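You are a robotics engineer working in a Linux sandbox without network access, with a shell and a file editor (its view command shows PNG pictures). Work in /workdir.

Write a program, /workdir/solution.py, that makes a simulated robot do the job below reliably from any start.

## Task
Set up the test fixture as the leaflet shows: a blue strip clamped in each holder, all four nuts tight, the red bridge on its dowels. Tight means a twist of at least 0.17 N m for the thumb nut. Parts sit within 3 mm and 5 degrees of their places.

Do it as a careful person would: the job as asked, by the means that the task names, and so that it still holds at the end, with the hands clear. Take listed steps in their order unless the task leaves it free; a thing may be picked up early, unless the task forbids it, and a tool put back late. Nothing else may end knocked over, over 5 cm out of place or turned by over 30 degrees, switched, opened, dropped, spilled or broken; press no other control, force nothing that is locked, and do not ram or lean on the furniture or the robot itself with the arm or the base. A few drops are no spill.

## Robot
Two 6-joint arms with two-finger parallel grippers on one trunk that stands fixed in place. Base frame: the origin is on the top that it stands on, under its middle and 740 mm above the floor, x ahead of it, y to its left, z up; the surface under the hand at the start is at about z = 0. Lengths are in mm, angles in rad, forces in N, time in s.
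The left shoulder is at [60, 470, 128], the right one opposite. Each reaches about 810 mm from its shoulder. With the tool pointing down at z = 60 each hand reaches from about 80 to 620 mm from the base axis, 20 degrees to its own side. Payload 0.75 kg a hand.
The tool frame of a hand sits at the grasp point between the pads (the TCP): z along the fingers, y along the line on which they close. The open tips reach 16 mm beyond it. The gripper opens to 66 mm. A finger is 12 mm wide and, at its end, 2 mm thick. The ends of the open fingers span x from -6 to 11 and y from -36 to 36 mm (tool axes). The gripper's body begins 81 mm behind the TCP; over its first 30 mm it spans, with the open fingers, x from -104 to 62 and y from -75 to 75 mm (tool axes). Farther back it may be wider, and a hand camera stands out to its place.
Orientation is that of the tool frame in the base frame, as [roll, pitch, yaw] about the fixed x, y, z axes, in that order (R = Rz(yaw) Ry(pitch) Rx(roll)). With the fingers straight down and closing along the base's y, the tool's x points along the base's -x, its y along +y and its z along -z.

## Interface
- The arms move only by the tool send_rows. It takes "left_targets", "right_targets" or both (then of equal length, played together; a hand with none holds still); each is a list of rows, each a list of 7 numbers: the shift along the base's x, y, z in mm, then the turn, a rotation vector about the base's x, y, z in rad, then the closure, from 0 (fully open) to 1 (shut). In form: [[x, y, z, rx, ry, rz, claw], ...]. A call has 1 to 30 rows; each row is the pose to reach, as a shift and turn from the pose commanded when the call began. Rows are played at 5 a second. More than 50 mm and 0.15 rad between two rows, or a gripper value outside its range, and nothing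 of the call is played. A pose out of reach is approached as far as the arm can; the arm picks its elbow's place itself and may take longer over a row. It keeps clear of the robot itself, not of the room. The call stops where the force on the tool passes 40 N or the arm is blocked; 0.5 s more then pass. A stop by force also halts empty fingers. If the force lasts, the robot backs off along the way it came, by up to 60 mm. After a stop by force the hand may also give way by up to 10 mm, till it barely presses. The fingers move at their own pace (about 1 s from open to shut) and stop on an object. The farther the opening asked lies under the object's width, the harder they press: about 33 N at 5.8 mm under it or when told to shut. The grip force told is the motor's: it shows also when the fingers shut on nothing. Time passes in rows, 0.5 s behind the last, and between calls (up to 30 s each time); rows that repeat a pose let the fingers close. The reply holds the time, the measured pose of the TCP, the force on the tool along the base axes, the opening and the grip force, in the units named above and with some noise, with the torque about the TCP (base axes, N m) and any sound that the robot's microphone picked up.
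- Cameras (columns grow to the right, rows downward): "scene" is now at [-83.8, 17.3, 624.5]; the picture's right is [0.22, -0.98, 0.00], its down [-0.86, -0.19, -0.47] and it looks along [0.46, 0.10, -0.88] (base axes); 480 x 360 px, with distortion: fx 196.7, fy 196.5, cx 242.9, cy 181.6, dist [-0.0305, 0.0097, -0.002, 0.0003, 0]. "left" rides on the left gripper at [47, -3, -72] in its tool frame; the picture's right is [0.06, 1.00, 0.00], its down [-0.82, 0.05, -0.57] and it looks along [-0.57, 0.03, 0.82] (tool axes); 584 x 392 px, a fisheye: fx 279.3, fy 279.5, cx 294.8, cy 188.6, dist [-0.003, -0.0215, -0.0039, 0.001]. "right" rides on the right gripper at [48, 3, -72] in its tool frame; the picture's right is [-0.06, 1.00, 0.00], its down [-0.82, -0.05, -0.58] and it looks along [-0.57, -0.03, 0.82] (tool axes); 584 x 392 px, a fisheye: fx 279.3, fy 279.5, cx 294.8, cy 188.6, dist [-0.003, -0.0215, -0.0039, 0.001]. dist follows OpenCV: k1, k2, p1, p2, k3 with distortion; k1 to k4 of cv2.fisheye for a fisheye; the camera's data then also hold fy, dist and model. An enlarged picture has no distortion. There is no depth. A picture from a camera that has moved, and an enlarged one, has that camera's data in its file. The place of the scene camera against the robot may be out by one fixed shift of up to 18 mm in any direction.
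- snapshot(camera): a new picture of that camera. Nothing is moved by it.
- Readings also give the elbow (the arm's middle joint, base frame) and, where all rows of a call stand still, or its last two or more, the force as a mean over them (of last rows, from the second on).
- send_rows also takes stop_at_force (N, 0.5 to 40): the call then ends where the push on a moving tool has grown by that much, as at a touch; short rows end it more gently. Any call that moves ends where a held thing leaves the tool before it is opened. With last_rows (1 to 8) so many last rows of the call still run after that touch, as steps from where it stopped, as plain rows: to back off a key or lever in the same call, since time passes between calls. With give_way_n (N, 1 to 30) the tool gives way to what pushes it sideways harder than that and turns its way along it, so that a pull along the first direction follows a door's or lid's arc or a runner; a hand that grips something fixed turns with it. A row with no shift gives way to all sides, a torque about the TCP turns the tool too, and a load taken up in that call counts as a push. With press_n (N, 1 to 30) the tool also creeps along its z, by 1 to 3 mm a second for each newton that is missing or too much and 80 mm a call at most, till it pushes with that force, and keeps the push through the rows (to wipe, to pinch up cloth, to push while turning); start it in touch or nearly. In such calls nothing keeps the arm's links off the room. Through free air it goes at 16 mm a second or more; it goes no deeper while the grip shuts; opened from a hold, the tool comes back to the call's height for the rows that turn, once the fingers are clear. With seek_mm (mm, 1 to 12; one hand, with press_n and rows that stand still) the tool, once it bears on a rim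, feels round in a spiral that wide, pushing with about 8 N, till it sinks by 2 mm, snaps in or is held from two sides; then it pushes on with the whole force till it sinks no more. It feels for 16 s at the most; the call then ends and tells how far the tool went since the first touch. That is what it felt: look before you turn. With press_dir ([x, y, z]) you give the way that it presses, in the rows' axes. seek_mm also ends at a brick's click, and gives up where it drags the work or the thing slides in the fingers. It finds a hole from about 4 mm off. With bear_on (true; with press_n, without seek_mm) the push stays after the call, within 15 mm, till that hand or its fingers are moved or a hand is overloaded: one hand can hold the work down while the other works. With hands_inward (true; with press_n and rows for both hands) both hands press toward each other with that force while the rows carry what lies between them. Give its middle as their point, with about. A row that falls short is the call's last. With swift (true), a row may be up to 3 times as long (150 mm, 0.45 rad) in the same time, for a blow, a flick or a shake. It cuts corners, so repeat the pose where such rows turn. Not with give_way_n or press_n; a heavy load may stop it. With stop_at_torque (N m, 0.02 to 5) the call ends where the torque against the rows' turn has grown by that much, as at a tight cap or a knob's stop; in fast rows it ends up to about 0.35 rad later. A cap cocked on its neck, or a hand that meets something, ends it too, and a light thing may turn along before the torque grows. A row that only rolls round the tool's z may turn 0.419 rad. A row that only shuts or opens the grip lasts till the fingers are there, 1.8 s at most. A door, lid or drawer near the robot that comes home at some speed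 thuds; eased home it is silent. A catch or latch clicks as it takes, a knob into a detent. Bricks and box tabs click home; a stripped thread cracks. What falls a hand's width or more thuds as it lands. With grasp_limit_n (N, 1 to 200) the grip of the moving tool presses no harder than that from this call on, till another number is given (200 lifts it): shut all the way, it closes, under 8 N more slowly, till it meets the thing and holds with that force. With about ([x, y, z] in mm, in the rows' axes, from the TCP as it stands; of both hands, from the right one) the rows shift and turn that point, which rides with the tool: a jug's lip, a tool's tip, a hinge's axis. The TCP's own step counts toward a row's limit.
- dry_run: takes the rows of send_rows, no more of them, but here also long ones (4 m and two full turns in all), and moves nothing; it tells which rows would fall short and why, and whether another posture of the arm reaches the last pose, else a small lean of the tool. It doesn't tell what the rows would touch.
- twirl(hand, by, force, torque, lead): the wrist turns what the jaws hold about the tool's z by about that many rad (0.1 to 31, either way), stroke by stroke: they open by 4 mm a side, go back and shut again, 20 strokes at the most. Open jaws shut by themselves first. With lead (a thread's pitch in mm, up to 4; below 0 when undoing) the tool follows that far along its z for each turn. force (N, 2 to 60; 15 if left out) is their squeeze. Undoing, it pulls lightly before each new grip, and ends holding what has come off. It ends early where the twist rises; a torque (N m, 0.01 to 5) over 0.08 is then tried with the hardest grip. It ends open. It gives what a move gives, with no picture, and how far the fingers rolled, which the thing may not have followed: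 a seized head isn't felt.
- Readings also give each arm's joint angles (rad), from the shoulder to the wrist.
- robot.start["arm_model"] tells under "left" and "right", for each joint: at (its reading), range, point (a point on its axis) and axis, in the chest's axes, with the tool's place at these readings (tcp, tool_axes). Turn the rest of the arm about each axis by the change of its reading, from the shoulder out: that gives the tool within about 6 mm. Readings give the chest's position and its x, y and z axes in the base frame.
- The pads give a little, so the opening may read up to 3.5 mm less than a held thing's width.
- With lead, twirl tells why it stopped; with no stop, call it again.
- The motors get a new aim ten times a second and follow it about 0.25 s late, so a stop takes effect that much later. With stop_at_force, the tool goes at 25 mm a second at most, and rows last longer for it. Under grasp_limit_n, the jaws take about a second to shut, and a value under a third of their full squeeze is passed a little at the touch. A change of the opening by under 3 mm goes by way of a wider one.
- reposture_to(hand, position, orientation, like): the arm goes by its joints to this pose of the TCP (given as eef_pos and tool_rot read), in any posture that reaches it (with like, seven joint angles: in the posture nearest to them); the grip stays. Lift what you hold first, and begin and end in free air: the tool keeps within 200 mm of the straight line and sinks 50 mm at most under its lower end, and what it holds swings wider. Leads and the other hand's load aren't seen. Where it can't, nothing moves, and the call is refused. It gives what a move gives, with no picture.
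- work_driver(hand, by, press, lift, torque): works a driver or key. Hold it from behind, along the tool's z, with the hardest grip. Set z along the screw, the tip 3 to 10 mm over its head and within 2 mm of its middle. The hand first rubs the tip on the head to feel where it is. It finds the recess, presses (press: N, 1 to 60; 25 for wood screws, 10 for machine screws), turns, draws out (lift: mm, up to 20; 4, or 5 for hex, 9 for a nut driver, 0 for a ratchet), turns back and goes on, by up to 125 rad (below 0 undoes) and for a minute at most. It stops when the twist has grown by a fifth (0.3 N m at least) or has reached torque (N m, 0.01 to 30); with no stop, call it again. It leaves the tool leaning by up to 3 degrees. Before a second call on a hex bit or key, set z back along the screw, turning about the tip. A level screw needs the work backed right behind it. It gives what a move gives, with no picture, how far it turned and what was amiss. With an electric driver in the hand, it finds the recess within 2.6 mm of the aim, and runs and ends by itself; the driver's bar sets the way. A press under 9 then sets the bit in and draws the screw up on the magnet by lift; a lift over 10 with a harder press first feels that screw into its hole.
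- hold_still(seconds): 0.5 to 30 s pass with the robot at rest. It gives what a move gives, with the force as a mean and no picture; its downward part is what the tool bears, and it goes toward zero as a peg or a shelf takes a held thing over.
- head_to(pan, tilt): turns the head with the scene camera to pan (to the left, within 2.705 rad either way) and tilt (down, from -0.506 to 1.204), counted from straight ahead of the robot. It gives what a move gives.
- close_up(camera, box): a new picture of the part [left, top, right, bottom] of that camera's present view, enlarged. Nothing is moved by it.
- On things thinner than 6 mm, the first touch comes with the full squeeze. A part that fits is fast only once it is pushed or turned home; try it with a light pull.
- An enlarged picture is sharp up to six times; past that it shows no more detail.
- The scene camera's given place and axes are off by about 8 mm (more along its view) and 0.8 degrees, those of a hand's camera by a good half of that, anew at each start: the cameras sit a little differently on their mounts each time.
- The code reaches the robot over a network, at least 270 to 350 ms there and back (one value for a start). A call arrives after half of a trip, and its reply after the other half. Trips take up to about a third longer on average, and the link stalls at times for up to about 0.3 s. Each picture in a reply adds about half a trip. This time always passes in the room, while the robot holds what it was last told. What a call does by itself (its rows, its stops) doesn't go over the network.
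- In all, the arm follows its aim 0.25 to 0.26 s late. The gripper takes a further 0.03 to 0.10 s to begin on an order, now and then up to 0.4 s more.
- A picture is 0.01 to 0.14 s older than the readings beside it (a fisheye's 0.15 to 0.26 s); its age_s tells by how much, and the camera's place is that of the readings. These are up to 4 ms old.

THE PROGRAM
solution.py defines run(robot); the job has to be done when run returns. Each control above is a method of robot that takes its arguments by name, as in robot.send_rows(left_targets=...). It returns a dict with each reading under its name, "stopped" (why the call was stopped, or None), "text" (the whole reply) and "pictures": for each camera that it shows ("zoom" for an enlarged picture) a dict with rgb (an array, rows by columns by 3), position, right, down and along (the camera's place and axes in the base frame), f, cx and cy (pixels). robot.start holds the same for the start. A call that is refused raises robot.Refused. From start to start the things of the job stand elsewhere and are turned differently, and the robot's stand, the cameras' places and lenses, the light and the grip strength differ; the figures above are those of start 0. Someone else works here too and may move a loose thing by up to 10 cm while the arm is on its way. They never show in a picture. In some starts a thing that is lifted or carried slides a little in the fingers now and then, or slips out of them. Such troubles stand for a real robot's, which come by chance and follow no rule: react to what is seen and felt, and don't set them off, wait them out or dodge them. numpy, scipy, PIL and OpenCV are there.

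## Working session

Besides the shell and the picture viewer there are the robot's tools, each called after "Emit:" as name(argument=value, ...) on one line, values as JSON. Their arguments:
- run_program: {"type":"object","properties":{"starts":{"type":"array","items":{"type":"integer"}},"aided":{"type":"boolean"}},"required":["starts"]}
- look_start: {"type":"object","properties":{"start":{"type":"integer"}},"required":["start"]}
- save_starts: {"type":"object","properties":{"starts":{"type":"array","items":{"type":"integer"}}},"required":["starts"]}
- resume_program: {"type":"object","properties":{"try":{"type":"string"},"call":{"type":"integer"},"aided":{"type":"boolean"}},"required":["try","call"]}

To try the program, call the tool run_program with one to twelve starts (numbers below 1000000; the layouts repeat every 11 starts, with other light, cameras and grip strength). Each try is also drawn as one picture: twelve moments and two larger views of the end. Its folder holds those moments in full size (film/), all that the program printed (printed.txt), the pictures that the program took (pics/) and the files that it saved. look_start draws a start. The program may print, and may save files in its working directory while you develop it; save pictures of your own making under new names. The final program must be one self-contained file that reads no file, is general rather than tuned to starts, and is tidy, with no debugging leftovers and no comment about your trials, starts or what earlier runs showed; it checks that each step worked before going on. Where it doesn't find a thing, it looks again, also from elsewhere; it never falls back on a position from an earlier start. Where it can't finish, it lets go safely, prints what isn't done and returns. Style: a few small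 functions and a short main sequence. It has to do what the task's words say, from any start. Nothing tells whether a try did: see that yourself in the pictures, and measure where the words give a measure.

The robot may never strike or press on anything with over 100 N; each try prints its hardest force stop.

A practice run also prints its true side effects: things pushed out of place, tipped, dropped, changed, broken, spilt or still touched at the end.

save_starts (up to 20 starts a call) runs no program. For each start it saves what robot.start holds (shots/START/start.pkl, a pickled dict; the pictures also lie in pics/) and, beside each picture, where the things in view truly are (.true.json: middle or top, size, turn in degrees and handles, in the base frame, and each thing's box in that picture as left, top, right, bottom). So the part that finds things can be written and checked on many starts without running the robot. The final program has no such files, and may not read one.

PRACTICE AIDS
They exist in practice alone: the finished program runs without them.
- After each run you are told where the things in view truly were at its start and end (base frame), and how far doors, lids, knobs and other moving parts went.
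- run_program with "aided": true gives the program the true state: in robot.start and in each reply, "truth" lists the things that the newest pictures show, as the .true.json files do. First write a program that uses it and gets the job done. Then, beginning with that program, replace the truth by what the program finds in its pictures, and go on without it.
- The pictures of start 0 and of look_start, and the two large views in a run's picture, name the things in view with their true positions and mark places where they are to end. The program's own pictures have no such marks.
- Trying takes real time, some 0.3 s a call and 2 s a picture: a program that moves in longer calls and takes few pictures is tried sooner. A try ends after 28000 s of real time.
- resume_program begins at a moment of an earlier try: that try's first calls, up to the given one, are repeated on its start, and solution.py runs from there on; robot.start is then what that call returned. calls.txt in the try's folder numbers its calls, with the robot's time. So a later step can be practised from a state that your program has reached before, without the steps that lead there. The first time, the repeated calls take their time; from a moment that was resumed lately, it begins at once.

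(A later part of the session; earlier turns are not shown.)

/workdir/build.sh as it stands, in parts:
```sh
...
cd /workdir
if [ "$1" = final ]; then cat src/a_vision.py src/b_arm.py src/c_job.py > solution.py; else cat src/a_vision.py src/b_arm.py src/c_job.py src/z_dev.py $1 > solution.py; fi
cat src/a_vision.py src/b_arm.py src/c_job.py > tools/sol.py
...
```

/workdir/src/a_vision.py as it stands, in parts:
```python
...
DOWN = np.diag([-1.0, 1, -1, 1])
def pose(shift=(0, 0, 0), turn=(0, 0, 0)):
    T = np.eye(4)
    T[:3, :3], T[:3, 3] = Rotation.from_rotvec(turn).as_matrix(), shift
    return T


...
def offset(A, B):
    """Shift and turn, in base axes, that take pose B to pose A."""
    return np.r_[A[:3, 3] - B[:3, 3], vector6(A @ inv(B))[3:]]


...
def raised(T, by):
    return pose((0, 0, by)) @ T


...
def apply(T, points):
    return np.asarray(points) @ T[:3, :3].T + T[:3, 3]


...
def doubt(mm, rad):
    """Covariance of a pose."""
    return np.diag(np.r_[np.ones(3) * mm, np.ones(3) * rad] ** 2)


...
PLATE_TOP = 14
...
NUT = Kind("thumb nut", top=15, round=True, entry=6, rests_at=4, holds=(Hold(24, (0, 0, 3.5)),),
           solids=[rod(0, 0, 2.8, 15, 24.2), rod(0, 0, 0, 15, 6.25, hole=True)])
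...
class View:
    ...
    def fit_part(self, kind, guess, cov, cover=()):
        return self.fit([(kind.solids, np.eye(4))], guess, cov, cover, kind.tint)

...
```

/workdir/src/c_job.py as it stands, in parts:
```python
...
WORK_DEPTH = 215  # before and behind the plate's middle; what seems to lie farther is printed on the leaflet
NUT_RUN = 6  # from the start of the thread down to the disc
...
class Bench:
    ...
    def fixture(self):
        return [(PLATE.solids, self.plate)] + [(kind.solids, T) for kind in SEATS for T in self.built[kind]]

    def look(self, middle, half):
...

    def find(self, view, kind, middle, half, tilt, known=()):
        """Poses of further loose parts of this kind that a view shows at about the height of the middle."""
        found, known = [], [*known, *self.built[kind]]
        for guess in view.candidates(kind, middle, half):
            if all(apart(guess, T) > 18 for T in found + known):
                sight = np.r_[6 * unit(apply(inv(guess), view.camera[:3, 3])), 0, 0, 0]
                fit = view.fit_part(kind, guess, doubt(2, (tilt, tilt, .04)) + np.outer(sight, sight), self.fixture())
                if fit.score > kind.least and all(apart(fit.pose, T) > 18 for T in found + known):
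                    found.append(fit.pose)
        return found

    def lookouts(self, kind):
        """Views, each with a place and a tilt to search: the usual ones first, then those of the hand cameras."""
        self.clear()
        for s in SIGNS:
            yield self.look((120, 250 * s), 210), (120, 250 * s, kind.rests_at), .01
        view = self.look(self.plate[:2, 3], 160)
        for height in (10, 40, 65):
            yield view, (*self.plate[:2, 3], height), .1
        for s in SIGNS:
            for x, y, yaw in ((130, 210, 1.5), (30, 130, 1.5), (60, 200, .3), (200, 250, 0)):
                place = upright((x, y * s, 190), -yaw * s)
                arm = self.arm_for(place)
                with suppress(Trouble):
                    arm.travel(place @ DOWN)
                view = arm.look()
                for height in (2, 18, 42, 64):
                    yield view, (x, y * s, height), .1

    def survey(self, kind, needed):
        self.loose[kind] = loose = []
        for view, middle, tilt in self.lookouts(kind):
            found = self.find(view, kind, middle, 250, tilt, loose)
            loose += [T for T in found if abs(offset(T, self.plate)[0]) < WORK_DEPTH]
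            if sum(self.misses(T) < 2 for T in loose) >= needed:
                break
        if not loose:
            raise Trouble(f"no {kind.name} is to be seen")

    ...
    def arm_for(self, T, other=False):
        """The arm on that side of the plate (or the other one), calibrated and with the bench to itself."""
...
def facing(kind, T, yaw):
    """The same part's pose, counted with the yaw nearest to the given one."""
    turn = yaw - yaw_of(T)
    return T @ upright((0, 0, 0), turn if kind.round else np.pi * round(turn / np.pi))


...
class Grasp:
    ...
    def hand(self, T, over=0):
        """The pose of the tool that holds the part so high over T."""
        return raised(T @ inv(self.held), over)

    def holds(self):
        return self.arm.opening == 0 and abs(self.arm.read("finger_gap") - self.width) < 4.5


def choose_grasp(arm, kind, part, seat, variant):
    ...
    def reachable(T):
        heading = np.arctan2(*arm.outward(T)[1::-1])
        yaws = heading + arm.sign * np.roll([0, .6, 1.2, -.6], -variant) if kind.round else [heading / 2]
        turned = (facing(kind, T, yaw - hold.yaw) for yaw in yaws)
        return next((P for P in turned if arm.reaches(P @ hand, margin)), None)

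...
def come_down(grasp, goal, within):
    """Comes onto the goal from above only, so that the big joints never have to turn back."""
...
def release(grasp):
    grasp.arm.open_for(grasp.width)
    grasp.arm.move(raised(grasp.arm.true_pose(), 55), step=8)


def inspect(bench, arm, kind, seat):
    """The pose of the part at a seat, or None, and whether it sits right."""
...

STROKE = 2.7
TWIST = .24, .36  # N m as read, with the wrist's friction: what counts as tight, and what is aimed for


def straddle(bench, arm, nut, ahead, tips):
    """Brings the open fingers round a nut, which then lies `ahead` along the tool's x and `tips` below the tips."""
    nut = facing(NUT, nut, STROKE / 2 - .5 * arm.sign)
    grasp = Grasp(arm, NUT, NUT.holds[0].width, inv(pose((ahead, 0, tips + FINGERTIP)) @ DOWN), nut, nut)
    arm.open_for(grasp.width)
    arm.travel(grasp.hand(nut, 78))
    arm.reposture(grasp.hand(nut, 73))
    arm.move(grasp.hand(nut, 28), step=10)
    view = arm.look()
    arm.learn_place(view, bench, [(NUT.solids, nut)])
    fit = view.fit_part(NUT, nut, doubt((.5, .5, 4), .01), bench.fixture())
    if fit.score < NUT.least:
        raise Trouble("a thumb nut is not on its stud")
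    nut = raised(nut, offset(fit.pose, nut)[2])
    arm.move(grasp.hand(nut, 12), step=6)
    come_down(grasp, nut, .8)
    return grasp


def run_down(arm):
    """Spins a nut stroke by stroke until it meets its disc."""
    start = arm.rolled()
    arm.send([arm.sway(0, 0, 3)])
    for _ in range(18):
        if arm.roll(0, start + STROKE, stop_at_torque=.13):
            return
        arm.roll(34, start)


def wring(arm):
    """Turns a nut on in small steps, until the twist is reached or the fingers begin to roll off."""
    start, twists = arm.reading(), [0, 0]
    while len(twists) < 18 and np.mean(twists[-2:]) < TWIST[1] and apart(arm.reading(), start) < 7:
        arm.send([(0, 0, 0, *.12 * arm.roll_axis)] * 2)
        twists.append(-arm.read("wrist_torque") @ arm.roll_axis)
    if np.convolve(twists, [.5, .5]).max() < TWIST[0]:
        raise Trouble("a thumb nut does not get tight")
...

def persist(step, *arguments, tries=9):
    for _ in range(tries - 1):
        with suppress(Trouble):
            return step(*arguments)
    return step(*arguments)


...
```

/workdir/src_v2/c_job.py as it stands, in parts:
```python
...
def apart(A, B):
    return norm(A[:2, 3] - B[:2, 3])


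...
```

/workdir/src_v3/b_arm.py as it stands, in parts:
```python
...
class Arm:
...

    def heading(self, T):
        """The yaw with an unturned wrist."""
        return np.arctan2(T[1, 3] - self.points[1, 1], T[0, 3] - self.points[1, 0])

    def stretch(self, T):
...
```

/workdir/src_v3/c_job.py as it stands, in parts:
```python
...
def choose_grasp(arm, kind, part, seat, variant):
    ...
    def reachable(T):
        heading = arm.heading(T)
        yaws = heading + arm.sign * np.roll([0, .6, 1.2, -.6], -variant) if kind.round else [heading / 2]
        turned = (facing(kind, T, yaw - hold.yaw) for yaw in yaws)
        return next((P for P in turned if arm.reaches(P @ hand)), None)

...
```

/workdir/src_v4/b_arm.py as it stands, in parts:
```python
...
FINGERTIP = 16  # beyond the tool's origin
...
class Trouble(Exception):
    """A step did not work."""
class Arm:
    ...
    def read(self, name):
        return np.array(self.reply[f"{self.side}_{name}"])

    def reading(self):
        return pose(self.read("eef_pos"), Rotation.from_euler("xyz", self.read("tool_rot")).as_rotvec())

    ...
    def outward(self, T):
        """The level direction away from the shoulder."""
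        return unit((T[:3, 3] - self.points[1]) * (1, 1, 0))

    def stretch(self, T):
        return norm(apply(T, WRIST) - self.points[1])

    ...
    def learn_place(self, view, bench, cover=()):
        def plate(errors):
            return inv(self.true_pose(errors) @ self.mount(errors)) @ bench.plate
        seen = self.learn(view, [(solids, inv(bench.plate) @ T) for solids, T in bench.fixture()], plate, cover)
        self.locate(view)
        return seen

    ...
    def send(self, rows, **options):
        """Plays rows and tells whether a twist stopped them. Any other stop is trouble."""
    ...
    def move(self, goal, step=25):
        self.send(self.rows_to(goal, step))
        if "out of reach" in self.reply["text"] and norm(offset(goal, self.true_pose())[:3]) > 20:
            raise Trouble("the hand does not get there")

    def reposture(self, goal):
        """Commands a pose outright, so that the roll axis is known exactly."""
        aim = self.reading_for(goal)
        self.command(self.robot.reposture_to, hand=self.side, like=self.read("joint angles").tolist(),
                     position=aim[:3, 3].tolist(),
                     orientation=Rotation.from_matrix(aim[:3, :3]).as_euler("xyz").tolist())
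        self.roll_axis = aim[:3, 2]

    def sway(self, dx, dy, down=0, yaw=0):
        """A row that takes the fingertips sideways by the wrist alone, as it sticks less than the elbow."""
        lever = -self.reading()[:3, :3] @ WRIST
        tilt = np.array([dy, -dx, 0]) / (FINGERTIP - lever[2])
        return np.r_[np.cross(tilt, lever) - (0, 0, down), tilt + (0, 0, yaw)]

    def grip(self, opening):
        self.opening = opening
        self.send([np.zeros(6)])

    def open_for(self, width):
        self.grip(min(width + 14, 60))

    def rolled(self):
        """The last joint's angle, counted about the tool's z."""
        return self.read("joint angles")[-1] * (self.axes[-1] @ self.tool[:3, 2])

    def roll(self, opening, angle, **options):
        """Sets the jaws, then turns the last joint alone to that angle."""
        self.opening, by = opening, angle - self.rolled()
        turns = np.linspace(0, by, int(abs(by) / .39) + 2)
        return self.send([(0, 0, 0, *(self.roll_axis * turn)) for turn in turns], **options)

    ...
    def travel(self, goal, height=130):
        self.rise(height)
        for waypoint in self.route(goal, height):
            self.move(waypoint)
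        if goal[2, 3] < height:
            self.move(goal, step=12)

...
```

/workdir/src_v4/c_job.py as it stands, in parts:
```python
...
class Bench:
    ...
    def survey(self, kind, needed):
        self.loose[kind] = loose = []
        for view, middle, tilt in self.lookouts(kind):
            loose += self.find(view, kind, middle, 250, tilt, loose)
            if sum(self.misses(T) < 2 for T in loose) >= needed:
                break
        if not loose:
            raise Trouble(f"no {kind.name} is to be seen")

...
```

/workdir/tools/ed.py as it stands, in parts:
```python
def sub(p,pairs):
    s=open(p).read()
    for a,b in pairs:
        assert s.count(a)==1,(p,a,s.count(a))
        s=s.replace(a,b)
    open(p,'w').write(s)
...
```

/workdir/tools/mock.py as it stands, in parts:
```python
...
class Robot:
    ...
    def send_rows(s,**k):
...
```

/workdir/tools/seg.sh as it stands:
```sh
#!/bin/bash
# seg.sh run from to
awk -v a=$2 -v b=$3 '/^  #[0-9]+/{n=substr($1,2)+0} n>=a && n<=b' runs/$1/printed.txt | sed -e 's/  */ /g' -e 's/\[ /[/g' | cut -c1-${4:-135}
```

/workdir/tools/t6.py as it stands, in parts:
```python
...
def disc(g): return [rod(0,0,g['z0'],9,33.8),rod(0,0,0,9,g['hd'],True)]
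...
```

```bash
cd /workdir; tools/seg.sh 016_start47 786 820 170 | grep -v fit; sed -n '800,805p' runs/016_start47/calls.txt | cut -c1-200; python3 - <<'EOF'
import pickle
L=pickle.load(open('runs/016_start47/log.pkl','rb'))['log']
e=[e for e in L if e['n']==803 and 'args' in e][0]; print(e['args'])
ax=[v/.12 for v in e['args']['right_targets'][0][3:6]]
open('solution.py','w').write(f'''
import numpy as np
def run(robot):
    ax=np.array({ax})
    def step(a):
        r=robot.send_rows(right_targets=[[0,0,0,*map(float,a*ax),1]]*10)
        t=robot.snapshot(camera="right").get("truth")
        y=[(x["yaw"],x["centre"][2]) for x in t if x["name"]=="thumb nut" and abs(x["centre"][0]-180)<5 and abs(x["centre"][1]+8)<5]
        print(round(np.degrees(r["right_joint angles"][6]),1), r["right_wrist_torque"][2], y, r["right_finger_gap"], r["right_eef_pos"][:2], r["right_contact_force"])
    for _ in range(7): step(.12)
    for _ in range(36): step(.045)
    for _ in range(24): step(-.06)
''')
EOF
```

```text
 #786 t1412 roll r [0. 0. 0.] -> [187.2 -3.6 90.4] [0.1 0.8 105. ] F [0.4, 1.1, -1.9] -0.06 gap 34.3 
 #787 t1416 roll r [0. 0. 0.] -> [183.4 2.1 90.3] [0.6 0.1 -47.7] F [2.2, 11.8, -0.3] 0.08 gap 23.2 
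 #788 t1419 roll r [0. 0. 0.] -> [185.5 -3.2 90.5] [0. 0.7 105.1] F [2.0, 8.4, 1.4] -0.03 gap 34.3 
 #789 t1422 roll r [0. 0. 0.] -> [182.2 -0.6 90.2] [-0.3 -0. 10.2] F [0.1, 0.5, -0.7] -0.08 gap 23.3 stopped in row 6 (right hand): the torque grew by the amount asked; t
 #790 t1424 grip r [0. 0. 0.] -> [182.2 -0.6 90.2] [-0.3 -0.1 10.7] F [0.5, 0.2, -0.6] -0.02 gap 38.2 
 #791 t1426 move r [0. -0. 55.] -> [181.9 -0.8 133.6] [-1.7 0.6 10.9] F [-0.1, 1.2, -7.5] 0.02 gap 38.2 
 #792 t1428 grip r [0. 0. 0.] -> [182. -0.6 134.1] [-1.6 0.6 10.9] F [-0.2, 0.7, -6.9] 0.01 gap 38.2 
 #793 t1432 move r [2.3 1.9 38.9] -> [183.8 1.8 185.3] [2.7 -0.2 105.6] F [-4.6, -16.7, -7.1] -0.03 gap 38.2 
 #794 t1433 reposture r [0 0 0] -> [184.8 0.8 158.7] [1. 0.9 106.1] F [2.9, 11.1, 4.3] 0.01 gap 38.2 
 #795 t1435 move r [-0.5 0.5 -35.6] -> [184.3 0.5 122.8] [-0. 0.3 105.8] F [3.0, 9.9, 2.4] -0.02 gap 38.2 
 #796 close_up right
 #797 t1438 move r [0. 0.9 -17.6] -> [184.5 1.6 113. ] [-0.6 -0.5 105.9] F [1.0, 2.2, 4.9] -0.03 gap 38.2 
 #798 t1440 step_down r [-0.3 -0.3 -6. ] -> [183.6 0.8 106.3] [-0.7 -0.5 106. ] F [1.4, 3.7, 5.1] -0.07 gap 38.2 
 #799 t1441 step_down r [0.4 0.2 -6. ] -> [183.8 1.4 99.6] [-0.7 -0.5 106.1] F [0.9, 3.8, 5.2] -0.03 gap 38.2 
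 #800 t1443 step_down r [0.2 -0.3 -5.2] -> [183.6 1. 95.2] [-0.7 -0.6 106.1] F [0.6, 2.4, 4.4] -0.06 gap 38.2 
 #801 t1444 step_down r [0.4 0. -1.6] -> [183.8 1.4 93.5] [-0.8 -0.7 106.1] F [-0.1, 0.8, 4.1] -0.04 gap 38.2 
 > come_down 4 calls [-0.27 0.42 0.29 0.93 -0.54 0.11]
 #802 t1446 grip r [0. 0. 0.] -> [184.8 1.5 93.2] [-1. -0.7 106.1] F [0.8, 3.1, 7.4] -0.03 gap 24.0 
 #803 t1448 wring r [0. 0. 0.] -> [185. 1.5 93.2] [-0.9 -0.9 99.4] F [1.9, 3.8, 7.2] 0.06 gap 24.0 
 #804 t1449 wring r [0. 0. 0.] -> [185.3 1.6 93.1] [-0.9 -1. 93.1] F [1.2, 1.5, 4.2] 0.11 gap 24.0 
 #805 t1451 wring r [0. 0. 0.] -> [185.5 1.8 93.1] [-0.8 -1.1 85.8] F [-1.5, -8.6, -0.6] 0.03 gap 24.0 
 #806 t1452 wring r [0. 0. 0.] -> [185.8 1.7 93.1] [-0.6 -1.2 79. ] F [1.4, 1.0, 5.2] 0.11 gap 24.0 
 #807 t1454 wring r [0. 0. 0.] -> [186. 1.5 93. ] [-0.4 -1.3 71.9] F [1.9, 2.6, 4.5] 0.04 gap 24.0 
 #808 t1455 wring r [0. 0. 0.] -> [186.2 1.5 93. ] [-0.4 -1.2 65.1] F [1.5, 4.3, 5.9] 0.07 gap 24.0 
 #809 t1457 wring r [0. 0. 0.] -> [186.5 1.3 92.9] [-0.2 -1.3 58.2] F [2.8, 6.6, 5.5] 0.06 gap 23.9 
 #810 t1458 wring r [0. 0. 0.] -> [186.6 1.1 92.9] [0. -1.3 51.3] F [2.5, 5.6, 6.5] 0.02 gap 23.9 
 #811 t1460 wring r [0. 0. 0.] -> [186.8 0.9 92.8] [-0. -1.3 44.2] F [2.3, 4.3, 6.9] 0.02 gap 23.9 
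 #812 t1461 wring r [0. 0. 0.] -> [186.9 0.7 92.8] [0.2 -1.3 37.8] F [-0.4, -1.7, 3.6] 0.13 gap 23.9 
 #813 t1463 wring r [0. 0. 0.] -> [187.3 0.6 92.8] [0.3 -1.2 31.2] F [-0.4, -3.8, 2.1] 0.13 gap 24.0 
 #814 t1464 wring r [0. 0. 0.] -> [187.4 0.3 92.8] [0.3 -1.2 24.1] F [0.9, -3.0, 4.4] 0.1 gap 24.0 
 #815 t1466 wring r [0. 0. 0.] -> [187.4 0.1 92.8] [0.4 -1. 17.8] F [-1.3, -9.0, 1.8] 0.21 gap 24.0 
 #816 t1467 wring r [0. 0. 0.] -> [187.5 -0.1 92.6] [0.4 -1.1 11.2] F [-0.6, -8.0, 3.2] 0.31 gap 24.0 
 #817 t1469 wring r [0. 0. 0.] -> [187.7 -0.5 92.2] [0.5 -1. 3.6] F [3.2, 8.0, 10.2] 0.12 gap 23.6 
 #818 t1470 wring r [0. 0. 0.] -> [187.4 -0.7 92.1] [0.5 -0.8 -2.8] F [1.8, 1.5, 8.3] 0.16 gap 23.4 
 #819 t1472 grip r [0. 0. 0.] -> [184. 0.6 92.1] [0.6 -0.6 -3.9] F [0.7, -1.0, 4.0] -0.01 gap 38.3 
 #820 t1474 move r [0. -0.1 55. ] -> [183.6 -0.5 131.1] [-1.2 -0.2 -3.9] F [0.0, 0.2, -7.6] 0.0 gap 38.3 
800 1442.8 s send_rows
801 1444.3 s send_rows
802 1446.0 s send_rows
803 1447.6 s send_rows
804 1449.1 s send_rows
805 1450.6 s send_rows
{'right_targets': [[0.0, 0.0, 0.0, 0.0015405522546203096, -0.002195736056404399, -0.11997001892940334, 1.0], [0.0, 0.0, 0.0, 0.0015405522546203096, -0.002195736056404399, -0.11997001892940334, 1.0], [0.0, 0.0, 0.0, 0.0015405522546203096, -0.002195736056404399, -0.11997001892940334, 1.0]]}
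```

Emit:
resume_program(try="016_start47", call=802, aided=true)

```text
start 47: the program ran to its end; ended at 1681 s after 134 calls; force stops 0; side effects: clamp nut is still touched; picture: runs/017_start47/film.png
truly, at the start (base frame, mm): strip holder middle [10.0, 230.0, 11.0], turned -69.0 degrees; test strip middle [232.0, 276.0, 21.0], turned -115.0 degrees; clamp disc middle [68.0, -143.0, 9.0], turned -72.0 degrees; clamp disc middle [86.0, -200.0, 9.0], turned -72.0 degrees; strip holder middle [18.0, 319.0, 11.0], turned -74.0 degrees; test strip middle [211.0, 230.0, 21.0], turned -115.0 degrees; clamp disc middle [104.0, -257.0, 9.0], turned -72.0 degrees; clamp disc middle [123.0, -314.0, 9.0], turned -72.0 degrees; shadow bridge middle [256.0, -154.0, 23.0], turned -77.0 degrees; thumb nut middle [5.0, -163.0, 12.0], turned -72.0 degrees; thumb nut middle [23.0, -220.0, 12.0], turned -72.0 degrees; thumb nut middle [42.0, -277.0, 12.0], turned -72.0 degrees; thumb nut middle [60.0, -334.0, 12.0], turned -72.0 degrees; strip carton middle [540.0, 560.0, 23.0], turned -83.0 degrees; strip rest middle [221.0, 253.0, 10.0], turned -115.0 degrees; clamp tray middle [65.0, -238.0, 5.0], turned -72.0 degrees
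truly, at the end (base frame, mm): strip holder middle [130.0, -9.0, 55.0], turned -90.0 degrees; test strip middle [131.0, 101.0, 40.0], turned -90.0 degrees; clamp disc middle [180.0, 101.0, 46.0], turned -83.0 degrees; clamp disc middle [80.0, 101.0, 46.0], turned -69.0 degrees; strip holder middle [130.0, 101.0, 33.0], turned -90.0 degrees; test strip middle [129.0, -9.0, 62.0], turned -90.0 degrees; clamp disc middle [180.0, -7.0, 68.0], turned 81.0 degrees; clamp disc middle [80.0, -9.0, 68.0], turned -48.0 degrees; shadow bridge middle [256.0, -154.0, 23.0], turned -77.0 degrees; thumb nut middle [180.0, 102.0, 58.0], turned -124.0 degrees; thumb nut middle [80.0, 102.0, 58.0], turned -116.0 degrees; thumb nut middle [180.0, -8.0, 80.0], turned -64.0 degrees; thumb nut middle [80.0, -8.0, 86.0], turned -74.0 degrees; strip rest middle [221.0, 253.0, 10.0], turned -115.0 degrees; leaflet middle [434.0, 93.0, 133.0], turned -94.0 degrees; clamp tray middle [65.0, -238.0, 5.0], turned -72.0 degrees
189.6, -16.7] [-0.3, -1.3, 5.9]
77.4 0.08 [(-108.0, 80.0)] 23.5 [189.7, -16.8] [1.4, 3.4, 7.3]
79.8 0.14 [(-109.0, 80.0)] 23.4 [189.7, -16.9] [2.3, 3.3, 7.3]
82.4 0.19 [(-111.0, 80.0)] 23.4 [189.7, -17.1] [-2.0, -8.9, 2.4]
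84.3 0.24 [(-112.0, 80.0)] 23.4 [189.7, -17.1] [0.4, -3.3, 3.9]
87.0 0.2 [(-114.0, 80.0)] 23.4 [189.7, -17.2] [2.2, 2.8, 7.8]
89.5 0.23 [(-116.0, 80.0)] 23.5 [189.7, -17.3] [3.0, 2.4, 9.1]
91.6 0.28 [(-118.0, 80.0)] 23.5 [189.7, -17.4] [-0.8, -4.3, 4.6]
94.4 0.29 [(-120.0, 80.0)] 23.5 [189.6, -17.5] [2.5, 2.8, 7.9]
96.7 0.27 [(-121.0, 80.0)] 23.5 [189.6, -17.6] [2.5, 3.4, 8.5]
99.4 0.29 [(-123.0, 80.0)] 23.2 [189.4, -17.6] [2.6, 2.1, 7.7]
102.0 0.33 [(-124.0, 80.0)] 23.5 [189.0, -17.8] [0.8, -2.7, 5.1]
104.9 0.22 [(-124.0, 80.0)] 23.6 [188.6, -17.7] [-2.6, -11.5, 1.3]
107.0 0.32 [(-125.0, 80.0)] 23.7 [188.4, -17.2] [-0.9, -6.2, 3.6]
109.9 0.23 [(-126.0, 80.0)] 23.8 [188.0, -17.0] [1.0, 0.1, 6.8]
109.1 -0.13 [(-125.0, 80.0)] 23.7 [188.0, -16.9] [-3.6, -11.2, 1.1]
105.7 -0.16 [(-125.0, 80.0)] 23.9 [187.5, -16.7] [-0.6, -5.7, 3.1]
101.7 -0.07 [(-125.0, 80.0)] 23.1 [187.1, -16.7] [-0.9, -7.0, 1.8]
98.8 -0.11 [(-125.0, 80.0)] 23.2 [186.7, -16.4] [0.3, 4.7, 7.1]
95.9 -0.22 [(-124.0, 80.0)] 23.2 [186.5, -16.3] [-1.6, -3.5, 2.3]
92.6 -0.23 [(-123.0, 80.0)] 23.2 [186.3, -16.2] [-2.8, -6.3, 2.5]
89.6 -0.3 [(-122.0, 80.0)] 23.3 [186.2, -16.4] [-0.8, -3.8, 2.8]
85.9 -0.29 [(-121.0, 80.0)] 23.3 [185.8, -16.4] [1.9, 7.2, 7.3]
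82.3 -0.24 [(-118.0, 80.0)] 23.3 [185.7, -16.5] [-2.3, -7.9, 2.2]
78.7 -0.17 [(-114.0, 80.0)] 23.3 [185.5, -16.5] [-0.1, 3.0, 7.5]
74.9 -0.19 [(-111.0, 80.0)] 23.3 [185.5, -16.6] [-2.0, -7.1, 3.0]
71.5 -0.13 [(-107.0, 80.0)] 23.4 [185.5, -16.7] [-0.8, -4.1, 5.7]
67.7 -0.11 [(-104.0, 80.0)] 23.4 [185.5, -16.9] [-0.1, 3.3, 7.0]
64.2 -0.12 [(-100.0, 80.0)] 23.4 [185.5, -17.0] [-1.0, -1.8, 5.8]
60.8 -0.09 [(-97.0, 80.0)] 23.4 [185.5, -17.2] [-1.8, -3.7, 5.8]
57.0 -0.09 [(-93.0, 80.0)] 23.4 [185.5, -17.4] [-0.8, -2.4, 5.8]
53.9 -0.05 [(-89.0, 80.0)] 23.3 [185.6, -17.5] [-0.3, -2.3, 5.8]
50.3 -0.08 [(-86.0, 80.0)] 23.3 [185.6, -17.6] [-0.5, -2.2, 5.9]
47.0 -0.08 [(-82.0, 80.0)] 23.3 [185.7, -17.7] [-1.0, -3.0, 6.0]
43.2 -0.02 [(-78.0, 80.0)] 23.3 [186.0, -17.9] [-2.1, -11.2, 3.7]
40.1 -0.11 [(-75.0, 80.0)] 23.3 [186.0, -18.0] [-0.1, -4.0, 5.5]
36.5 -0.05 [(-71.0, 80.0)] 23.3 [186.1, -18.1] [-2.3, -9.8, 3.8]
33.2 -0.04 [(-68.0, 80.0)] 23.3 [186.2, -18.2] [-2.3, -8.7, 5.1]
29.7 -0.06 [(-64.0, 80.0)] 23.3 [186.3, -18.3] [-2.2, -9.2, 3.3]
```

```bash
cd /workdir; head -32 runs/017_start47/printed.txt | cut -c1-50
```

```text
-22.7 0.01 [(-21.0, 80.0)] 23.8 [187.1, -14.7] [1.
-16.1 0.11 [(-28.0, 80.0)] 23.8 [187.4, -14.7] [1.
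-9.0 0.09 [(-35.0, 80.0)] 23.8 [187.9, -14.8] [-2.
-2.3 0.08 [(-41.0, 80.0)] 23.8 [188.1, -14.8] [1.7
4.4 0.07 [(-48.0, 80.0)] 23.8 [188.4, -14.9] [1.1,
11.6 0.05 [(-55.0, 80.0)] 23.8 [188.7, -15.0] [2.0
18.2 0.09 [(-62.0, 80.0)] 23.7 [189.0, -15.1] [1.2
20.7 0.09 [(-64.0, 80.0)] 23.7 [189.0, -15.2] [2.4
23.8 0.05 [(-67.0, 80.0)] 23.7 [189.1, -15.2] [-1.
26.1 0.08 [(-70.0, 80.0)] 23.7 [189.2, -15.3] [0.4
28.6 0.05 [(-72.0, 80.0)] 23.7 [189.2, -15.3] [0.0
31.2 0.05 [(-75.0, 80.0)] 23.7 [189.2, -15.3] [1.2
33.7 0.12 [(-77.0, 80.0)] 23.7 [189.3, -15.4] [0.3
36.0 0.08 [(-80.0, 80.0)] 23.7 [189.4, -15.5] [0.3
38.8 0.09 [(-82.0, 80.0)] 23.7 [189.4, -15.6] [1.4
41.3 0.12 [(-85.0, 80.0)] 23.7 [189.5, -15.6] [0.7
43.9 0.08 [(-87.0, 80.0)] 23.7 [189.5, -15.7] [0.4
46.3 0.12 [(-90.0, 80.0)] 23.7 [189.6, -15.8] [-1.
49.3 0.02 [(-93.0, 80.0)] 23.7 [189.6, -15.7] [1.4
51.4 0.11 [(-95.0, 80.0)] 23.7 [189.7, -15.8] [-0.
54.0 0.17 [(-97.0, 80.0)] 23.7 [189.7, -15.8] [-0.
56.9 0.06 [(-100.0, 80.0)] 23.7 [189.7, -15.9] [0.
59.1 0.13 [(-102.0, 80.0)] 23.7 [189.7, -16.0] [-1
61.7 0.12 [(-104.0, 80.0)] 23.8 [189.7, -16.1] [2.
64.1 0.21 [(-107.0, 80.0)] 23.8 [189.8, -16.2] [-0
66.8 0.21 [(-108.0, 80.0)] 23.7 [189.7, -16.4] [0.
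69.4 0.13 [(-108.0, 80.0)] 23.7 [189.7, -16.5] [1.
72.1 0.11 [(-108.0, 80.0)] 23.6 [189.9, -16.6] [2.
75.3 0.03 [(-108.0, 80.0)] 23.4 [189.6, -16.7] [-0
77.4 0.08 [(-108.0, 80.0)] 23.5 [189.7, -16.8] [1.
79.8 0.14 [(-109.0, 80.0)] 23.4 [189.7, -16.9] [2.
82.4 0.19 [(-111.0, 80.0)] 23.4 [189.7, -17.1] [-2
```

```bash
cd /workdir; tools/seg.sh 016_start53 372 575 150 | grep -v -E "^ +fit|close_up|step_down" | awk '/dry/{n++; last=$0; next} {if(n){print "  ("n" dry) "last; n=0} print}' | cut -c1-170 | head -60
```

```text
 #372 t588 grip r [0. 0. 0.] -> [169.4 -3.9 129.4] [0.3 2.3 76.9] F [1.2, 4.2, -2.1] 0.01 gap 47.6 
  (27 dry)  #399 dry every row is in reach
 #400 t604 move r [-125.3 -336. 0.2] -> [46.1 -334.2 144.2] [-0.1 27.1 96.4] F [0.3, 8.1, 0.0] 0.03 gap 47.6 
 #401 t606 move r [-1.1 -5. -52.6] -> [44.5 -340.4 101.5] [-0. 27.8 96.6] F [1.0, 1.0, 4.3] 0.02 gap 47.6 right hand out of reach, approached as far a
 #403 t608 move r [-2.4 3.6 -51.2] -> [44.6 -340.6 101.3] [-0. 27.9 96.6] F [0.7, 1.2, 4.8] 0.05 gap 47.6 right hand out of reach, approached as far a
TROUBLE #403 the hand does not get there
 #404 t609 grip r [0. 0. 0.] -> [44.6 -340.8 101.1] [-0. 27.9 96.6] F [-0.1, 0.0, 2.9] 0.01 gap 47.6 
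 #405 t612 move r [0. 0.2 54.8] -> [44.3 -343.7 151. ] [-0. 29.1 96.3] F [1.0, 0.4, -6.1] 0.03 gap 47.6 
===== #405 t612 install clamp disc
 #406 t615 move r [215.4 -52.1 68.4] -> [256.6 -397.1 219.8] [-0.2 0.2 23.5] F [-6.7, -1.4, -4.3] 0.02 gap 47.6 
 #409 t618 grip r [0. 0. 0.] -> [257.1 -396.9 220.5] [-0.2 0.1 23.5] F [-5.4, -2.1, -2.3] 0.04 gap 47.6 
  (31 dry)  #440 dry right hand would fall short: row 2, 3, 4 (row 2: the arm would meet the robot's body; short by 88.0 mm and 0.0 rad; another posture of the a
 #441 t633 grip r [0. 0. 0.] -> [258.5 -396.6 221.4] [-0.1 -0.2 23.4] F [-2.0, -0.6, -0.5] 0.03 gap 47.6 
  (31 dry)  #472 dry right hand would fall short: row 2, 3, 4 (row 2: the arm would meet the robot's body; short by 90.0 mm and 0.0 rad; another posture of the a
 #473 t648 move r [1.5 -3.3 -1.4] -> [260. -399.3 221.7] [0. -0.3 22.9] F [-1.6, 0.8, 1.7] -0.03 gap 47.6 
 #474 t650 grip l [0. 0. 0.] -> [257.5 398.8 230.2] [-2.2 0.4 -22.8] F [-1.2, 0.8, -3.2] 0.01 gap 47.8 
  (10 dry)  #484 dry every row is in reach
 #485 t655 grip l [0. 0. 0.] -> [257.5 398.7 230.5] [-2.3 0.4 -22.8] F [-0.5, 1.1, -2.7] 0.01 gap 47.8 
  (10 dry)  #495 dry every row is in reach
TROUBLE #495 the clamp disc is out of reach
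===== #495 t655 install clamp disc
 #496 t661 move l [2.6 1.1 -10.2] -> [261.6 399.8 223.2] [-0.1 -0.4 -23.1] F [0.0, 0.8, 4.7] -0.04 gap 47.8 
 #500 t667 move l [-137. -196.3 -32.7] -> [129.7 213.1 184.2] [-0. 0.5 -85.6] F [-2.2, 6.9, -1.5] 0.02 gap 47.8 
 #502 t670 move l [9.2 -83.4 6.6] -> [142.1 128.3 189.4] [0.1 0.2 -86.1] F [-1.5, 9.2, -5.4] -0.04 gap 47.8 
 #503 t672 move l [-114.7 1.5 0.6] -> [28.8 126.6 185.8] [0.5 0.3 -86. ] F [-0.6, -10.6, 2.6] -0.01 gap 47.8 
 #505 t675 move l [113.8 0.2 0.1] -> [139.5 131.5 188.6] [-0.2 -0.4 -85.9] F [-2.7, 8.5, -3.3] 0.01 gap 47.8 
 #506 t678 move l [-80.8 68.3 0.7] -> [60.1 194.7 190.8] [1.3 -0.3 -17.7] F [0.8, -9.5, 2.0] 0.0 gap 47.8 
 #508 t682 move l [144.6 57.1 -0.7] -> [197.9 254.2 191.7] [-0. 0. 0.3] F [-4.8, 4.9, -3.7] 0.03 gap 47.8 
 #510 t685 move l [65.2 150.9 28. ] -> [261. 396.1 218.1] [-1. 0.8 -22.8] F [1.1, -1.2, -5.7] 0.01 gap 47.8 
 #511 t688 move r [-129.8 186.1 -31.4] -> [131.4 -215.1 188.3] [0.4 0.7 85.4] F [-2.2, -6.9, -3.9] 0.02 gap 47.6 
 #513 t692 move r [9.1 84.9 2. ] -> [139. -129.2 188.9] [0.1 -0.5 86.3] F [-2.5, -10.4, -4.2] 0.0 gap 47.6 
 #514 t695 move r [-108.4 -1.5 1. ] -> [31.6 -127.1 188.3] [-0.5 0.6 85.9] F [-0.2, 4.8, -0.2] 0.01 gap 47.6 
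 #516 t697 grip r [0. 0. 0.] -> [31.5 -127.1 188.5] [-0.5 0.6 86. ] F [0.1, 5.1, 0.0] -0.01 gap 47.6 
  (2 dry)  #518 dry every row is in reach
 #519 t700 move r [107.9 0.6 0. ] -> [138.2 -129.5 188.5] [-0.3 0.3 85.9] F [-2.5, -10.4, -3.7] -0.03 gap 47.6 
 #520 t703 move r [-149.3 -94. -58.7] -> [-8.8 -219.4 132.2] [-0.1 -0. 106.2] F [-1.4, 10.7, 1.7] 0.07 gap 47.6 
 #521 t705 move r [-2.7 -3.2 -71.9] -> [-12.4 -222.9 64.3] [-0. -0.9 106.5] F [0.5, 1.4, 4.6] 0.06 gap 47.6 
 #523 t708 move r [3. 22.3 -44.5] -> [-11.7 -205.4 20.7] [0. 0.3 106.2] F [1.6, -13.0, 17.8] -0.11 gap 47.4 
 #525 t710 move r [1.2 2.7 -4.9] -> [-11.8 -200.5 20.7] [-0.1 -0.5 105.9] F [2.1, -15.9, 33.3] -0.14 gap 47.5 
 > come_down 0 calls [-1.31 2.36 16.94 0.56 0.04 -0.28]
TROUBLE #525 the fingers do not get round the clamp disc
 #526 t712 grip r [0. 0. 0.] -> [-11.8 -200.2 20.7] [-0.1 -0.5 105.9] F [1.3, -16.7, 31.9] -0.16 gap 47.5 
 #527 t714 move r [-0.5 0. 54.7] -> [-9.8 -204.5 61. ] [-0.1 1.3 106. ] F [-0.1, -0.1, -8.0] -0.07 gap 47.6 
===== #527 t714 install clamp disc
 #528 t716 grip r [0. 0. 0.] -> [-9.7 -204.1 61.4] [-0.1 1.3 106. ] F [0.5, 1.2, -6.9] -0.07 gap 47.6 
  (31 dry)  #559 dry right hand would fall short: row 5 (row 5: the arm would meet the robot's body; short by 111.0 mm and 0.0 rad; another posture of the arm re
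 #560 t731 grip r [0. 0. 0.] -> [-9.7 -201.9 63.9] [-0.1 0.8 106. ] F [-0.3, 1.1, -3.9] 0.02 gap 47.6 
```

```bash
cd /workdir; tools/seg.sh 016_start53 515 525 150 | grep -E "fit" | awk '$6>0.45'; tools/seg.sh 016_start53 561 625 150 | grep -v -E "^ +fit|close_up|step_down" | awk '/dry/{n++; last=$0; next} {if(n){print "  ("n" dry) "last; n=0} print}' | cut -c1-170 | head -12;  tools/seg.sh 016_start53 372 404 400 | grep -E "#39[5-9]|#401|#403|fit find clamp disc score 0.[6-9]"; python3 - <<'EOF'
import pickle
L=pickle.load(open('runs/016_start53/log.pkl','rb'))['log']
for e in L:
    if 'reply' in e and e['n'] in (400,401,403,590,591,592,593,594,595,596): print(e['n'],e['reply'].get('right_joint angles'))
print(pickle.load(open('runs/016_start53/log.pkl','rb'))['start']['arm_model']['right']['range'])
EOF
```

```text
 fit find clamp disc score 0.54 size 309 d [-5.17 -8.26 -30.93 18.1 9.34 -0.27] at [-11.17 -225.26 -28.93]
 fit find clamp disc score 0.85 size 313 d [0.24 -0.25 -0.59 -0.36 -0.04 0.04] at [-8.93 -203.51 -29.52]
 fit find clamp disc score 0.99 size 273 d [-0.39 -0.45 -3.22 -0.01 0.04 0. ] at [-18.56 -284.7 -32.15]
 fit find clamp disc score 0.54 size 244 d [1.5 12.4 -4.73 -0.19 0.06 0.03] at [1.33 -130.86 -33.66]
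 fit find clamp disc score 0.53 size 299 d [0.29 4.22 0.15 -0.45 -0.18 0.06] at [0.35 -124.29 -29.38]
 fit find clamp disc score 0.71 size 328 d [0.23 -9.1 14.27 -0.36 -0.07 0.01] at [-9.71 -205.6 -15.25]
 fit find clamp disc score 0.73 size 195 d [2.45 2.73 12.33 -0.04 0. 0.13] at [-19.48 -287.78 -17.19]
  (24 dry)  #584 dry every row is in reach
 #585 t743 move r [-0.4 0.1 73.9] -> [-9.7 -201.5 134.7] [-0.1 1.3 105.8] F [0.1, 0.4, -6.8] -0.01 gap 47.6 
 #586 t745 move r [148.4 1.1 -0. ] -> [139. -200.8 139.1] [0.3 0.5 106.2] F [-2.6, -7.3, -2.9] 0.05 gap 47.6 
 #587 t748 move r [-93.8 -141. -9.1] -> [46.1 -336.1 133.7] [-0.5 19.4 96.8] F [0.2, 7.7, 0.3] 0.03 gap 47.6 
 #588 t750 move r [-0.8 -5. -41.4] -> [43.6 -341.4 102.9] [-0.1 19.6 96.6] F [0.0, 0.4, 3.9] 0.01 gap 47.6 right hand out of reach, approached as far 
 #590 t753 move r [-2. 11.4 -51.1] -> [41.6 -328.7 51.3] [0. 20.3 96.3] F [-0.1, 1.3, 5.0] 0.06 gap 47.6 
 #592 t755 move r [-0.4 -1.3 -17.5] -> [41.8 -330. 34.2] [0.1 19.8 96.3] F [0.0, 1.6, 4.5] 0.04 gap 47.6 
 > come_down 2 calls [-0.02 -0.58 0.36 0.13 0.02 -0.15]
 #595 t759 grip r [0. 0. 0.] -> [41.1 -330.7 22. ] [0.1 19.9 96.5] F [-0.5, 0.0, 4.8] 0.01 gap 32.3 
 #596 t761 pick r [-1. 7.3 5.3] -> [40.4 -328.4 24.8] [0.4 18.6 97. ] F [-0.6, 3.7, -4.0] 0.05 gap 32.3 
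 #597 t764 move r [-0.5 0.4 113. ] -> [42.1 -327.3 136.1] [0.5 18.8 97. ] F [-0.2, -0.3, -7.9] 0.02 gap 32.3 
 #598 t767 move r [34.2 324.5 -2.5] -> [71.9 -3.3 130.2] [-1.1 19.2 20.2] F [-2.8, -15.6, -4.1] -0.07 gap 32.3 
 #395 dry right hand would fall short: row 2, 3, 4 (row 2: the arm would meet the robot's body; short by 33.0 mm and 0.0 rad; another posture of the arm reaches the last pose)
 #396 dry right hand would fall short: row 2, 3, 4 (row 2: the arm would meet the robot's body; short by 84.0 mm and 0.0 rad; another posture of the arm reaches the last pose)
 #397 dry right hand would fall short: row 2, 3, 4 (row 2: the arm would meet the robot's body; short by 85.0 mm and 0.0 rad; another posture of the arm reaches the last pose)
 #398 dry every row is in reach
 #399 dry every row is in reach
 #401 t606 move r [-1.1 -5. -52.6] -> [44.5 -340.4 101.5] [-0. 27.8 96.6] F [1.0, 1.0, 4.3] 0.02 gap 47.6 right hand out of reach, approached as far as the arm can: row 5 (row 5: the arm would meet the robot's body; short by 8.0 mm and 0.0 rad)
 fit find clamp disc score 0.82 size 226 d [-0.05 -0.58 -1.4 0. 0.03 0. ] at [43.18 -346.82 2.37]
 #403 t608 move r [-2.4 3.6 -51.2] -> [44.6 -340.6 101.3] [-0. 27.9 96.6] F [0.7, 1.2, 4.8] 0.05 gap 47.6 right hand out of reach, approached as far as the arm can: row 1 (row 1: the arm would meet the robot's body; short by 8.0 mm and 0.0 rad)
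TROUBLE #403 the hand does not get there
400 [1.607, -0.377, 0.0, 2.318, -0.016, 1.679, -0.023]
401 [1.616, -0.316, 0.0, 2.428, -0.014, 1.52, -0.012]
403 [1.616, -0.316, 0.0, 2.429, -0.014, 1.518, -0.012]
590 [1.618, -0.26, 0.0, 2.541, -0.003, 1.22, -0.003]
591 None
592 [1.618, -0.215, 0.0, 2.574, -0.003, 1.134, -0.003]
593 [1.621, -0.194, 0.0, 2.585, -0.005, 1.103, -0.002]
594 [1.621, -0.176, 0.0, 2.592, -0.005, 1.077, -0.002]
595 [1.621, -0.175, 0.0, 2.594, -0.005, 1.077, -0.003]
596 [1.62, -0.195, 0.0, 2.594, -0.002, 1.075, -0.01]
[[-3.05433, 3.05433], [-1.81514, 1.22173], [0.0, 0.0], [0.03491, 3.10669], [-3.05433, 3.05433], [-1.8326, 2.19911], [-3.05433, 3.05433]]
```

```bash
cd /workdir; PYTHONPATH=tools python3 - <<'EOF'
from ed import sub
s=open('src/c_job.py').read()
a=s.index('STROKE = 2.7'); b=s.index('def persist(')
s=s[:a]+'''STROKE = 2.7
TIGHT = .17 + .07  # N m as read, that is with the wrist's friction


def straddle(bench, arm, nut, ahead, tips):
    """Brings the open fingers round a nut, its axis `ahead` along the tool's x, its foot `tips` below their ends."""
    grasp = Grasp(arm, NUT, NUT.holds[0].width, inv(pose((ahead, 0, tips + FINGERTIP)) @ DOWN), nut, nut)
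    arm.open_for(grasp.width)
    arm.travel(grasp.hand(nut, 78))
    arm.reposture(grasp.hand(nut, 73))
    arm.move(grasp.hand(nut, 28), step=10)
    view = arm.look()
    arm.learn_place(view, bench, [(NUT.solids, nut)])
    fit = view.fit_part(NUT, nut, doubt((.5, .5, 4), .01), bench.fixture())
    if fit.score < NUT.least:
        raise Trouble("a thumb nut is not on its stud")
    nut = raised(nut, offset(fit.pose, nut)[2])
    arm.move(grasp.hand(nut, 12), step=6)
    come_down(grasp, nut, .8)
    return grasp


def run_down(arm):
    """Spins a nut stroke by stroke until it meets its disc."""
    arm.grip(0)
    start = arm.rolled()
    arm.send([arm.sway(0, 0, 3)])
    for _ in range(18):
        if arm.roll(0, start + STROKE, stop_at_torque=.13):
            return
        arm.roll(34, start)


def twist(arm):
    """Makes a short stroke in small steps, unless the fingers roll off the nut. Returns the greatest twist."""
    arm.grip(0)
    start, twists = arm.reading(), [0]
    while len(twists) < 10 and apart(arm.reading(), start) < 6:
        arm.send([(0, 0, 0, *.12 * arm.roll_axis)] * 2)
        twists.append(-arm.read("wrist_torque") @ arm.roll_axis)
    return np.mean(sorted(twists)[-2:])


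def wring(arm):
    """Turns a nut on until it has stood the twist that is asked for in three strokes."""
    start, stood = arm.rolled(), 0
    for _ in range(7):
        stood += twist(arm) > TIGHT
        if stood == 3:
            return
        arm.roll(38, start)
    raise Trouble("a thumb nut does not get tight")


def tighten(bench, stud):
    nut = bench.plate @ stud
    arm, tight = bench.arm_for(nut), raised(nut, -NUT_RUN)
    bench.built[NUT] = [T for T in bench.built[NUT] if apart(T, nut) > 1]
    roomy, stiff = STROKE / 2 - .5 * arm.sign, arm.heading(nut) + .5  # yaws at which the strokes begin
    for turn, yaw, ahead, tips in ((run_down, roomy, 0, 6.5), (wring, stiff, 3, 3.5)):
        grasp = straddle(bench, arm, facing(NUT, raised(nut, -NUT_RUN / 2), yaw), ahead, tips)
        try:
            turn(arm)
        finally:
            release(grasp)
    if not inspect(bench, arm, NUT, tight)[1]:
        raise Trouble("a thumb nut is not down on its disc")
    bench.built[NUT].append(tight)


'''+s[b:]
open('src/c_job.py','w').write(s)
sub('src/c_job.py',[
('''            found = self.find(view, kind, middle, 250, tilt, loose)
            loose += [T for T in found if abs(offset(T, self.plate)[0]) < WORK_DEPTH]
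''','''            loose += self.find(view, kind, middle, 250, tilt, loose)
'''),
('''    def find(self, view, kind, middle, half, tilt, known=()):''','''    def possible(self, T):
        """Whether a part can lie there: near enough, and sunk neither in the bench nor in the plate."""
        x, y, z = apply(inv(self.plate), T[:3, 3])
        return abs(x) < WORK_DEPTH and z > PLATE_TOP * (abs(x) < 80 and abs(y) < 112) - 8

    def find(self, view, kind, middle, half, tilt, known=()):'''),
('''                if fit.score > kind.least and all(apart(fit.pose, T) > 18 for T in found + known):
''','''                new = all(apart(fit.pose, T) > 18 for T in found + known)
                if new and fit.score > kind.least and self.possible(fit.pose):
'''),
('''        heading = np.arctan2(*arm.outward(T)[1::-1])
''','''        heading = arm.heading(T)
'''),
('for height in (10, 40, 65):','for height in (12, 40, 65):'),
])
sub('src/b_arm.py',[('''    def stretch(self, T):''','''    def heading(self, T):
        return np.arctan2(*self.outward(T)[1::-1])

    def stretch(self, T):''')])
EOF
./build.sh; cat tools/mock.py | head -60; python3 - <<'EOF'
import pickle, numpy as np, glob
zs=[]
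for d in sorted(glob.glob('runs/01[56]_*')):
    for e in pickle.load(open(f'{d}/log.pkl','rb'))['log']:
        if e['call']=='fit' and e['who']=='find' and e['fit']['score']>{'strip':.78,'bridge':.6,'strip holder':.5}.get(e['name'],.66) and e['fit']['pose'][2,3]<-4:
            print(d[5:],e['n'],e['name'],round(e['fit']['score'],2),e['fit']['pose'][:3,3].round(), e['camera'][:3,3].round())
EOF
```

```text
"""Smoke test of the control flow with an ideal robot and faked vision; injects random failures."""
import sys, pickle, numpy as np, importlib
sys.path[:0]=['/workdir/tools','/workdir']
S=importlib.import_module(sys.argv[1] if len(sys.argv)>1 else 'sol')
from scipy.spatial.transform import Rotation as R
start=pickle.load(open('/workdir/shots/0/start.pkl','rb'))
class Robot:
    class Refused(Exception): pass
    def __init__(s,p,seed):
        s.start=start; s.r=dict(start); s.n=0; s.p=p; s.rng=np.random.default_rng(seed); s.turns=0
        s.k={h:S.Arm(s,h) for h in('left','right')}
        s.T={h:s.k[h].reading() for h in s.k}
    def put(s,h,T):
        a=s.k[h]; q=np.array(s.r[h+'_joint angles'])[S.JOINTS]
        for _ in range(8):
            now,J=a.chain(q); d=np.linalg.solve(J,S.offset(T,now)); q=q+d*.3/max(.3,abs(d).max())
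        s.T[h]=T; s.r=dict(s.r,stopped=None,text='')
        s.r[h+'_joint angles']=np.insert(q,2,0); s.r[h+'_eef_pos']=T[:3,3]; s.r[h+'_tool_rot']=R.from_matrix(T[:3,:3]).as_euler('xyz')
    def send_rows(s,**k):
        s.n+=1; h='left' if 'left_targets' in k else 'right'; rows=np.array(k[h+'_targets']); assert 1<=len(rows)<=30 and rows.shape[1]==7
        T0=s.T[h]
        for r in rows:
            T=S.pose(turn=r[3:6])@T0; T[:3,3]=T0[:3,3]+r[:3]
            d=S.offset(T,s.T[h]); assert np.linalg.norm(d[:3])<=50 and np.linalg.norm(d[3:])<=(.15 if np.linalg.norm(d[:3])>1e-6 else .419),d
            s.put(h,T)
        f=sys._getframe(); names=[]; g=None; goal=None
        while f:
            names.append(f.f_code.co_name); g=g or f.f_locals.get('grasp')
            if f.f_code.co_name=='lower': goal=f.f_locals['goal']
            f=f.f_back
        s.r[h+'_finger_gap']=(1-rows[-1,6])*66 or (g.width if g else 0)
        s.r[h+'_contact_force']=[0,0,20 if goal is not None and (g.part()-goal)[2,3]<(3 if s.rng.random()>20*s.p else 9) else 0]
        s.r[h+'_wrist_torque']=[0,0,.4*('wring' in names)]
        if 'stop_at_torque' in k:
            s.turns+=1
            if s.turns%8 in(6,7): s.r['stopped']='the torque grew'
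        if s.rng.random()<s.p: s.r['stopped']='force'
        if s.rng.random()<s.p/3: raise s.Refused('no')
        return s.r
    def reposture_to(s,hand,position,orientation,like):
        s.put(hand,S.pose(position,R.from_euler('xyz',orientation).as_rotvec())); return s.r
    def dry_run(s,**k): return dict(text='short' if s.rng.random()<20*s.p else 'ok')
    def close_up(s,camera,box):
        p=dict(start['pictures'][camera]); p['rgb']=p['rgb'][:40,:40]
        return dict(pictures=dict(zoom=p))
for p,seed in [(0,0)]+[(.004,k) for k in range(4)]+[(.02,1)]:
    rob=Robot(p,seed)
    S.View.fit=lambda self,bodies,guess,cov,cover=(),tint=None: S.Fit(guess,cov,float(rob.rng.random()>10*p),300)
    def cands(self,kind,middle,half,count=6):
        if kind is S.PLATE: return [S.upright((130,50,0))]
        if half<150: return [S.upright(middle)]
        return [S.upright((150,y,middle[2])) for y in (250,300,-150,-200)[:len(S.SEATS[kind])] if rob.rng.random()>150*p*(p<.01)]
    S.View.candidates=cands
    S.run(rob); print('p',p,'calls',rob.n)
015_start23 799 bridge 0.87 [ 17. 245.  -4.] [-91.  19. 647.]
015_start26 287 clamp disc 0.75 [  25. -188.  -25.] [  93. -284.  114.]
015_start31 903 bridge 0.88 [ 165. -158.   -5.] [-98.  -7. 624.]
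015_start32 816 bridge 0.84 [ 278. -181.   -4.] [-82.   8. 625.]
015_start38 370 clamp disc 0.82 [  24. -218.  -28.] [ 100. -286.  129.]
015_start38 411 clamp disc 0.81 [  19. -279.  -30.] [  91. -345.  129.]
015_start38 851 bridge 0.87 [ 206. -206.   -4.] [-81.   8. 632.]
016_start44 322 clamp disc 0.82 [   1. -241.  -29.] [  82. -298.  120.]
016_start45 264 clamp disc 0.77 [284. 394. -27.] [157. 349. 126.]
016_start45 264 clamp disc 0.73 [293. 234. -25.] [157. 349. 126.]
016_start45 749 bridge 0.87 [ 25. 243.  -4.] [-91.  21. 646.]
016_start50 321 clamp disc 0.76 [ -10. -237.  -28.] [  71. -299.  124.]
016_start50 355 clamp disc 0.77 [ -14. -298.  -29.] [  66. -359.  121.]
016_start50 817 bridge 0.87 [ 204. -167.   -5.] [-94.  -1. 623.]
016_start53 522 clamp disc 0.85 [  -9. -204.  -30.] [  -7. -269.  132.]
016_start53 522 clamp disc 0.99 [ -19. -285.  -32.] [  -7. -269.  132.]
016_start53 524 clamp disc 0.71 [ -10. -206.  -15.] [  -6. -250.   89.]
016_start53 524 clamp disc 0.73 [ -19. -288.  -17.] [  -6. -250.   89.]
016_start53 1015 bridge 0.88 [ 158. -151.   -5.] [-93.   5. 637.]
016_start54 826 bridge 0.84 [ 279. -173.   -4.] [-97.  11. 628.]
016_start56 788 bridge 0.89 [ -1. 244.  -5.] [-101.   -8.  636.]
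```

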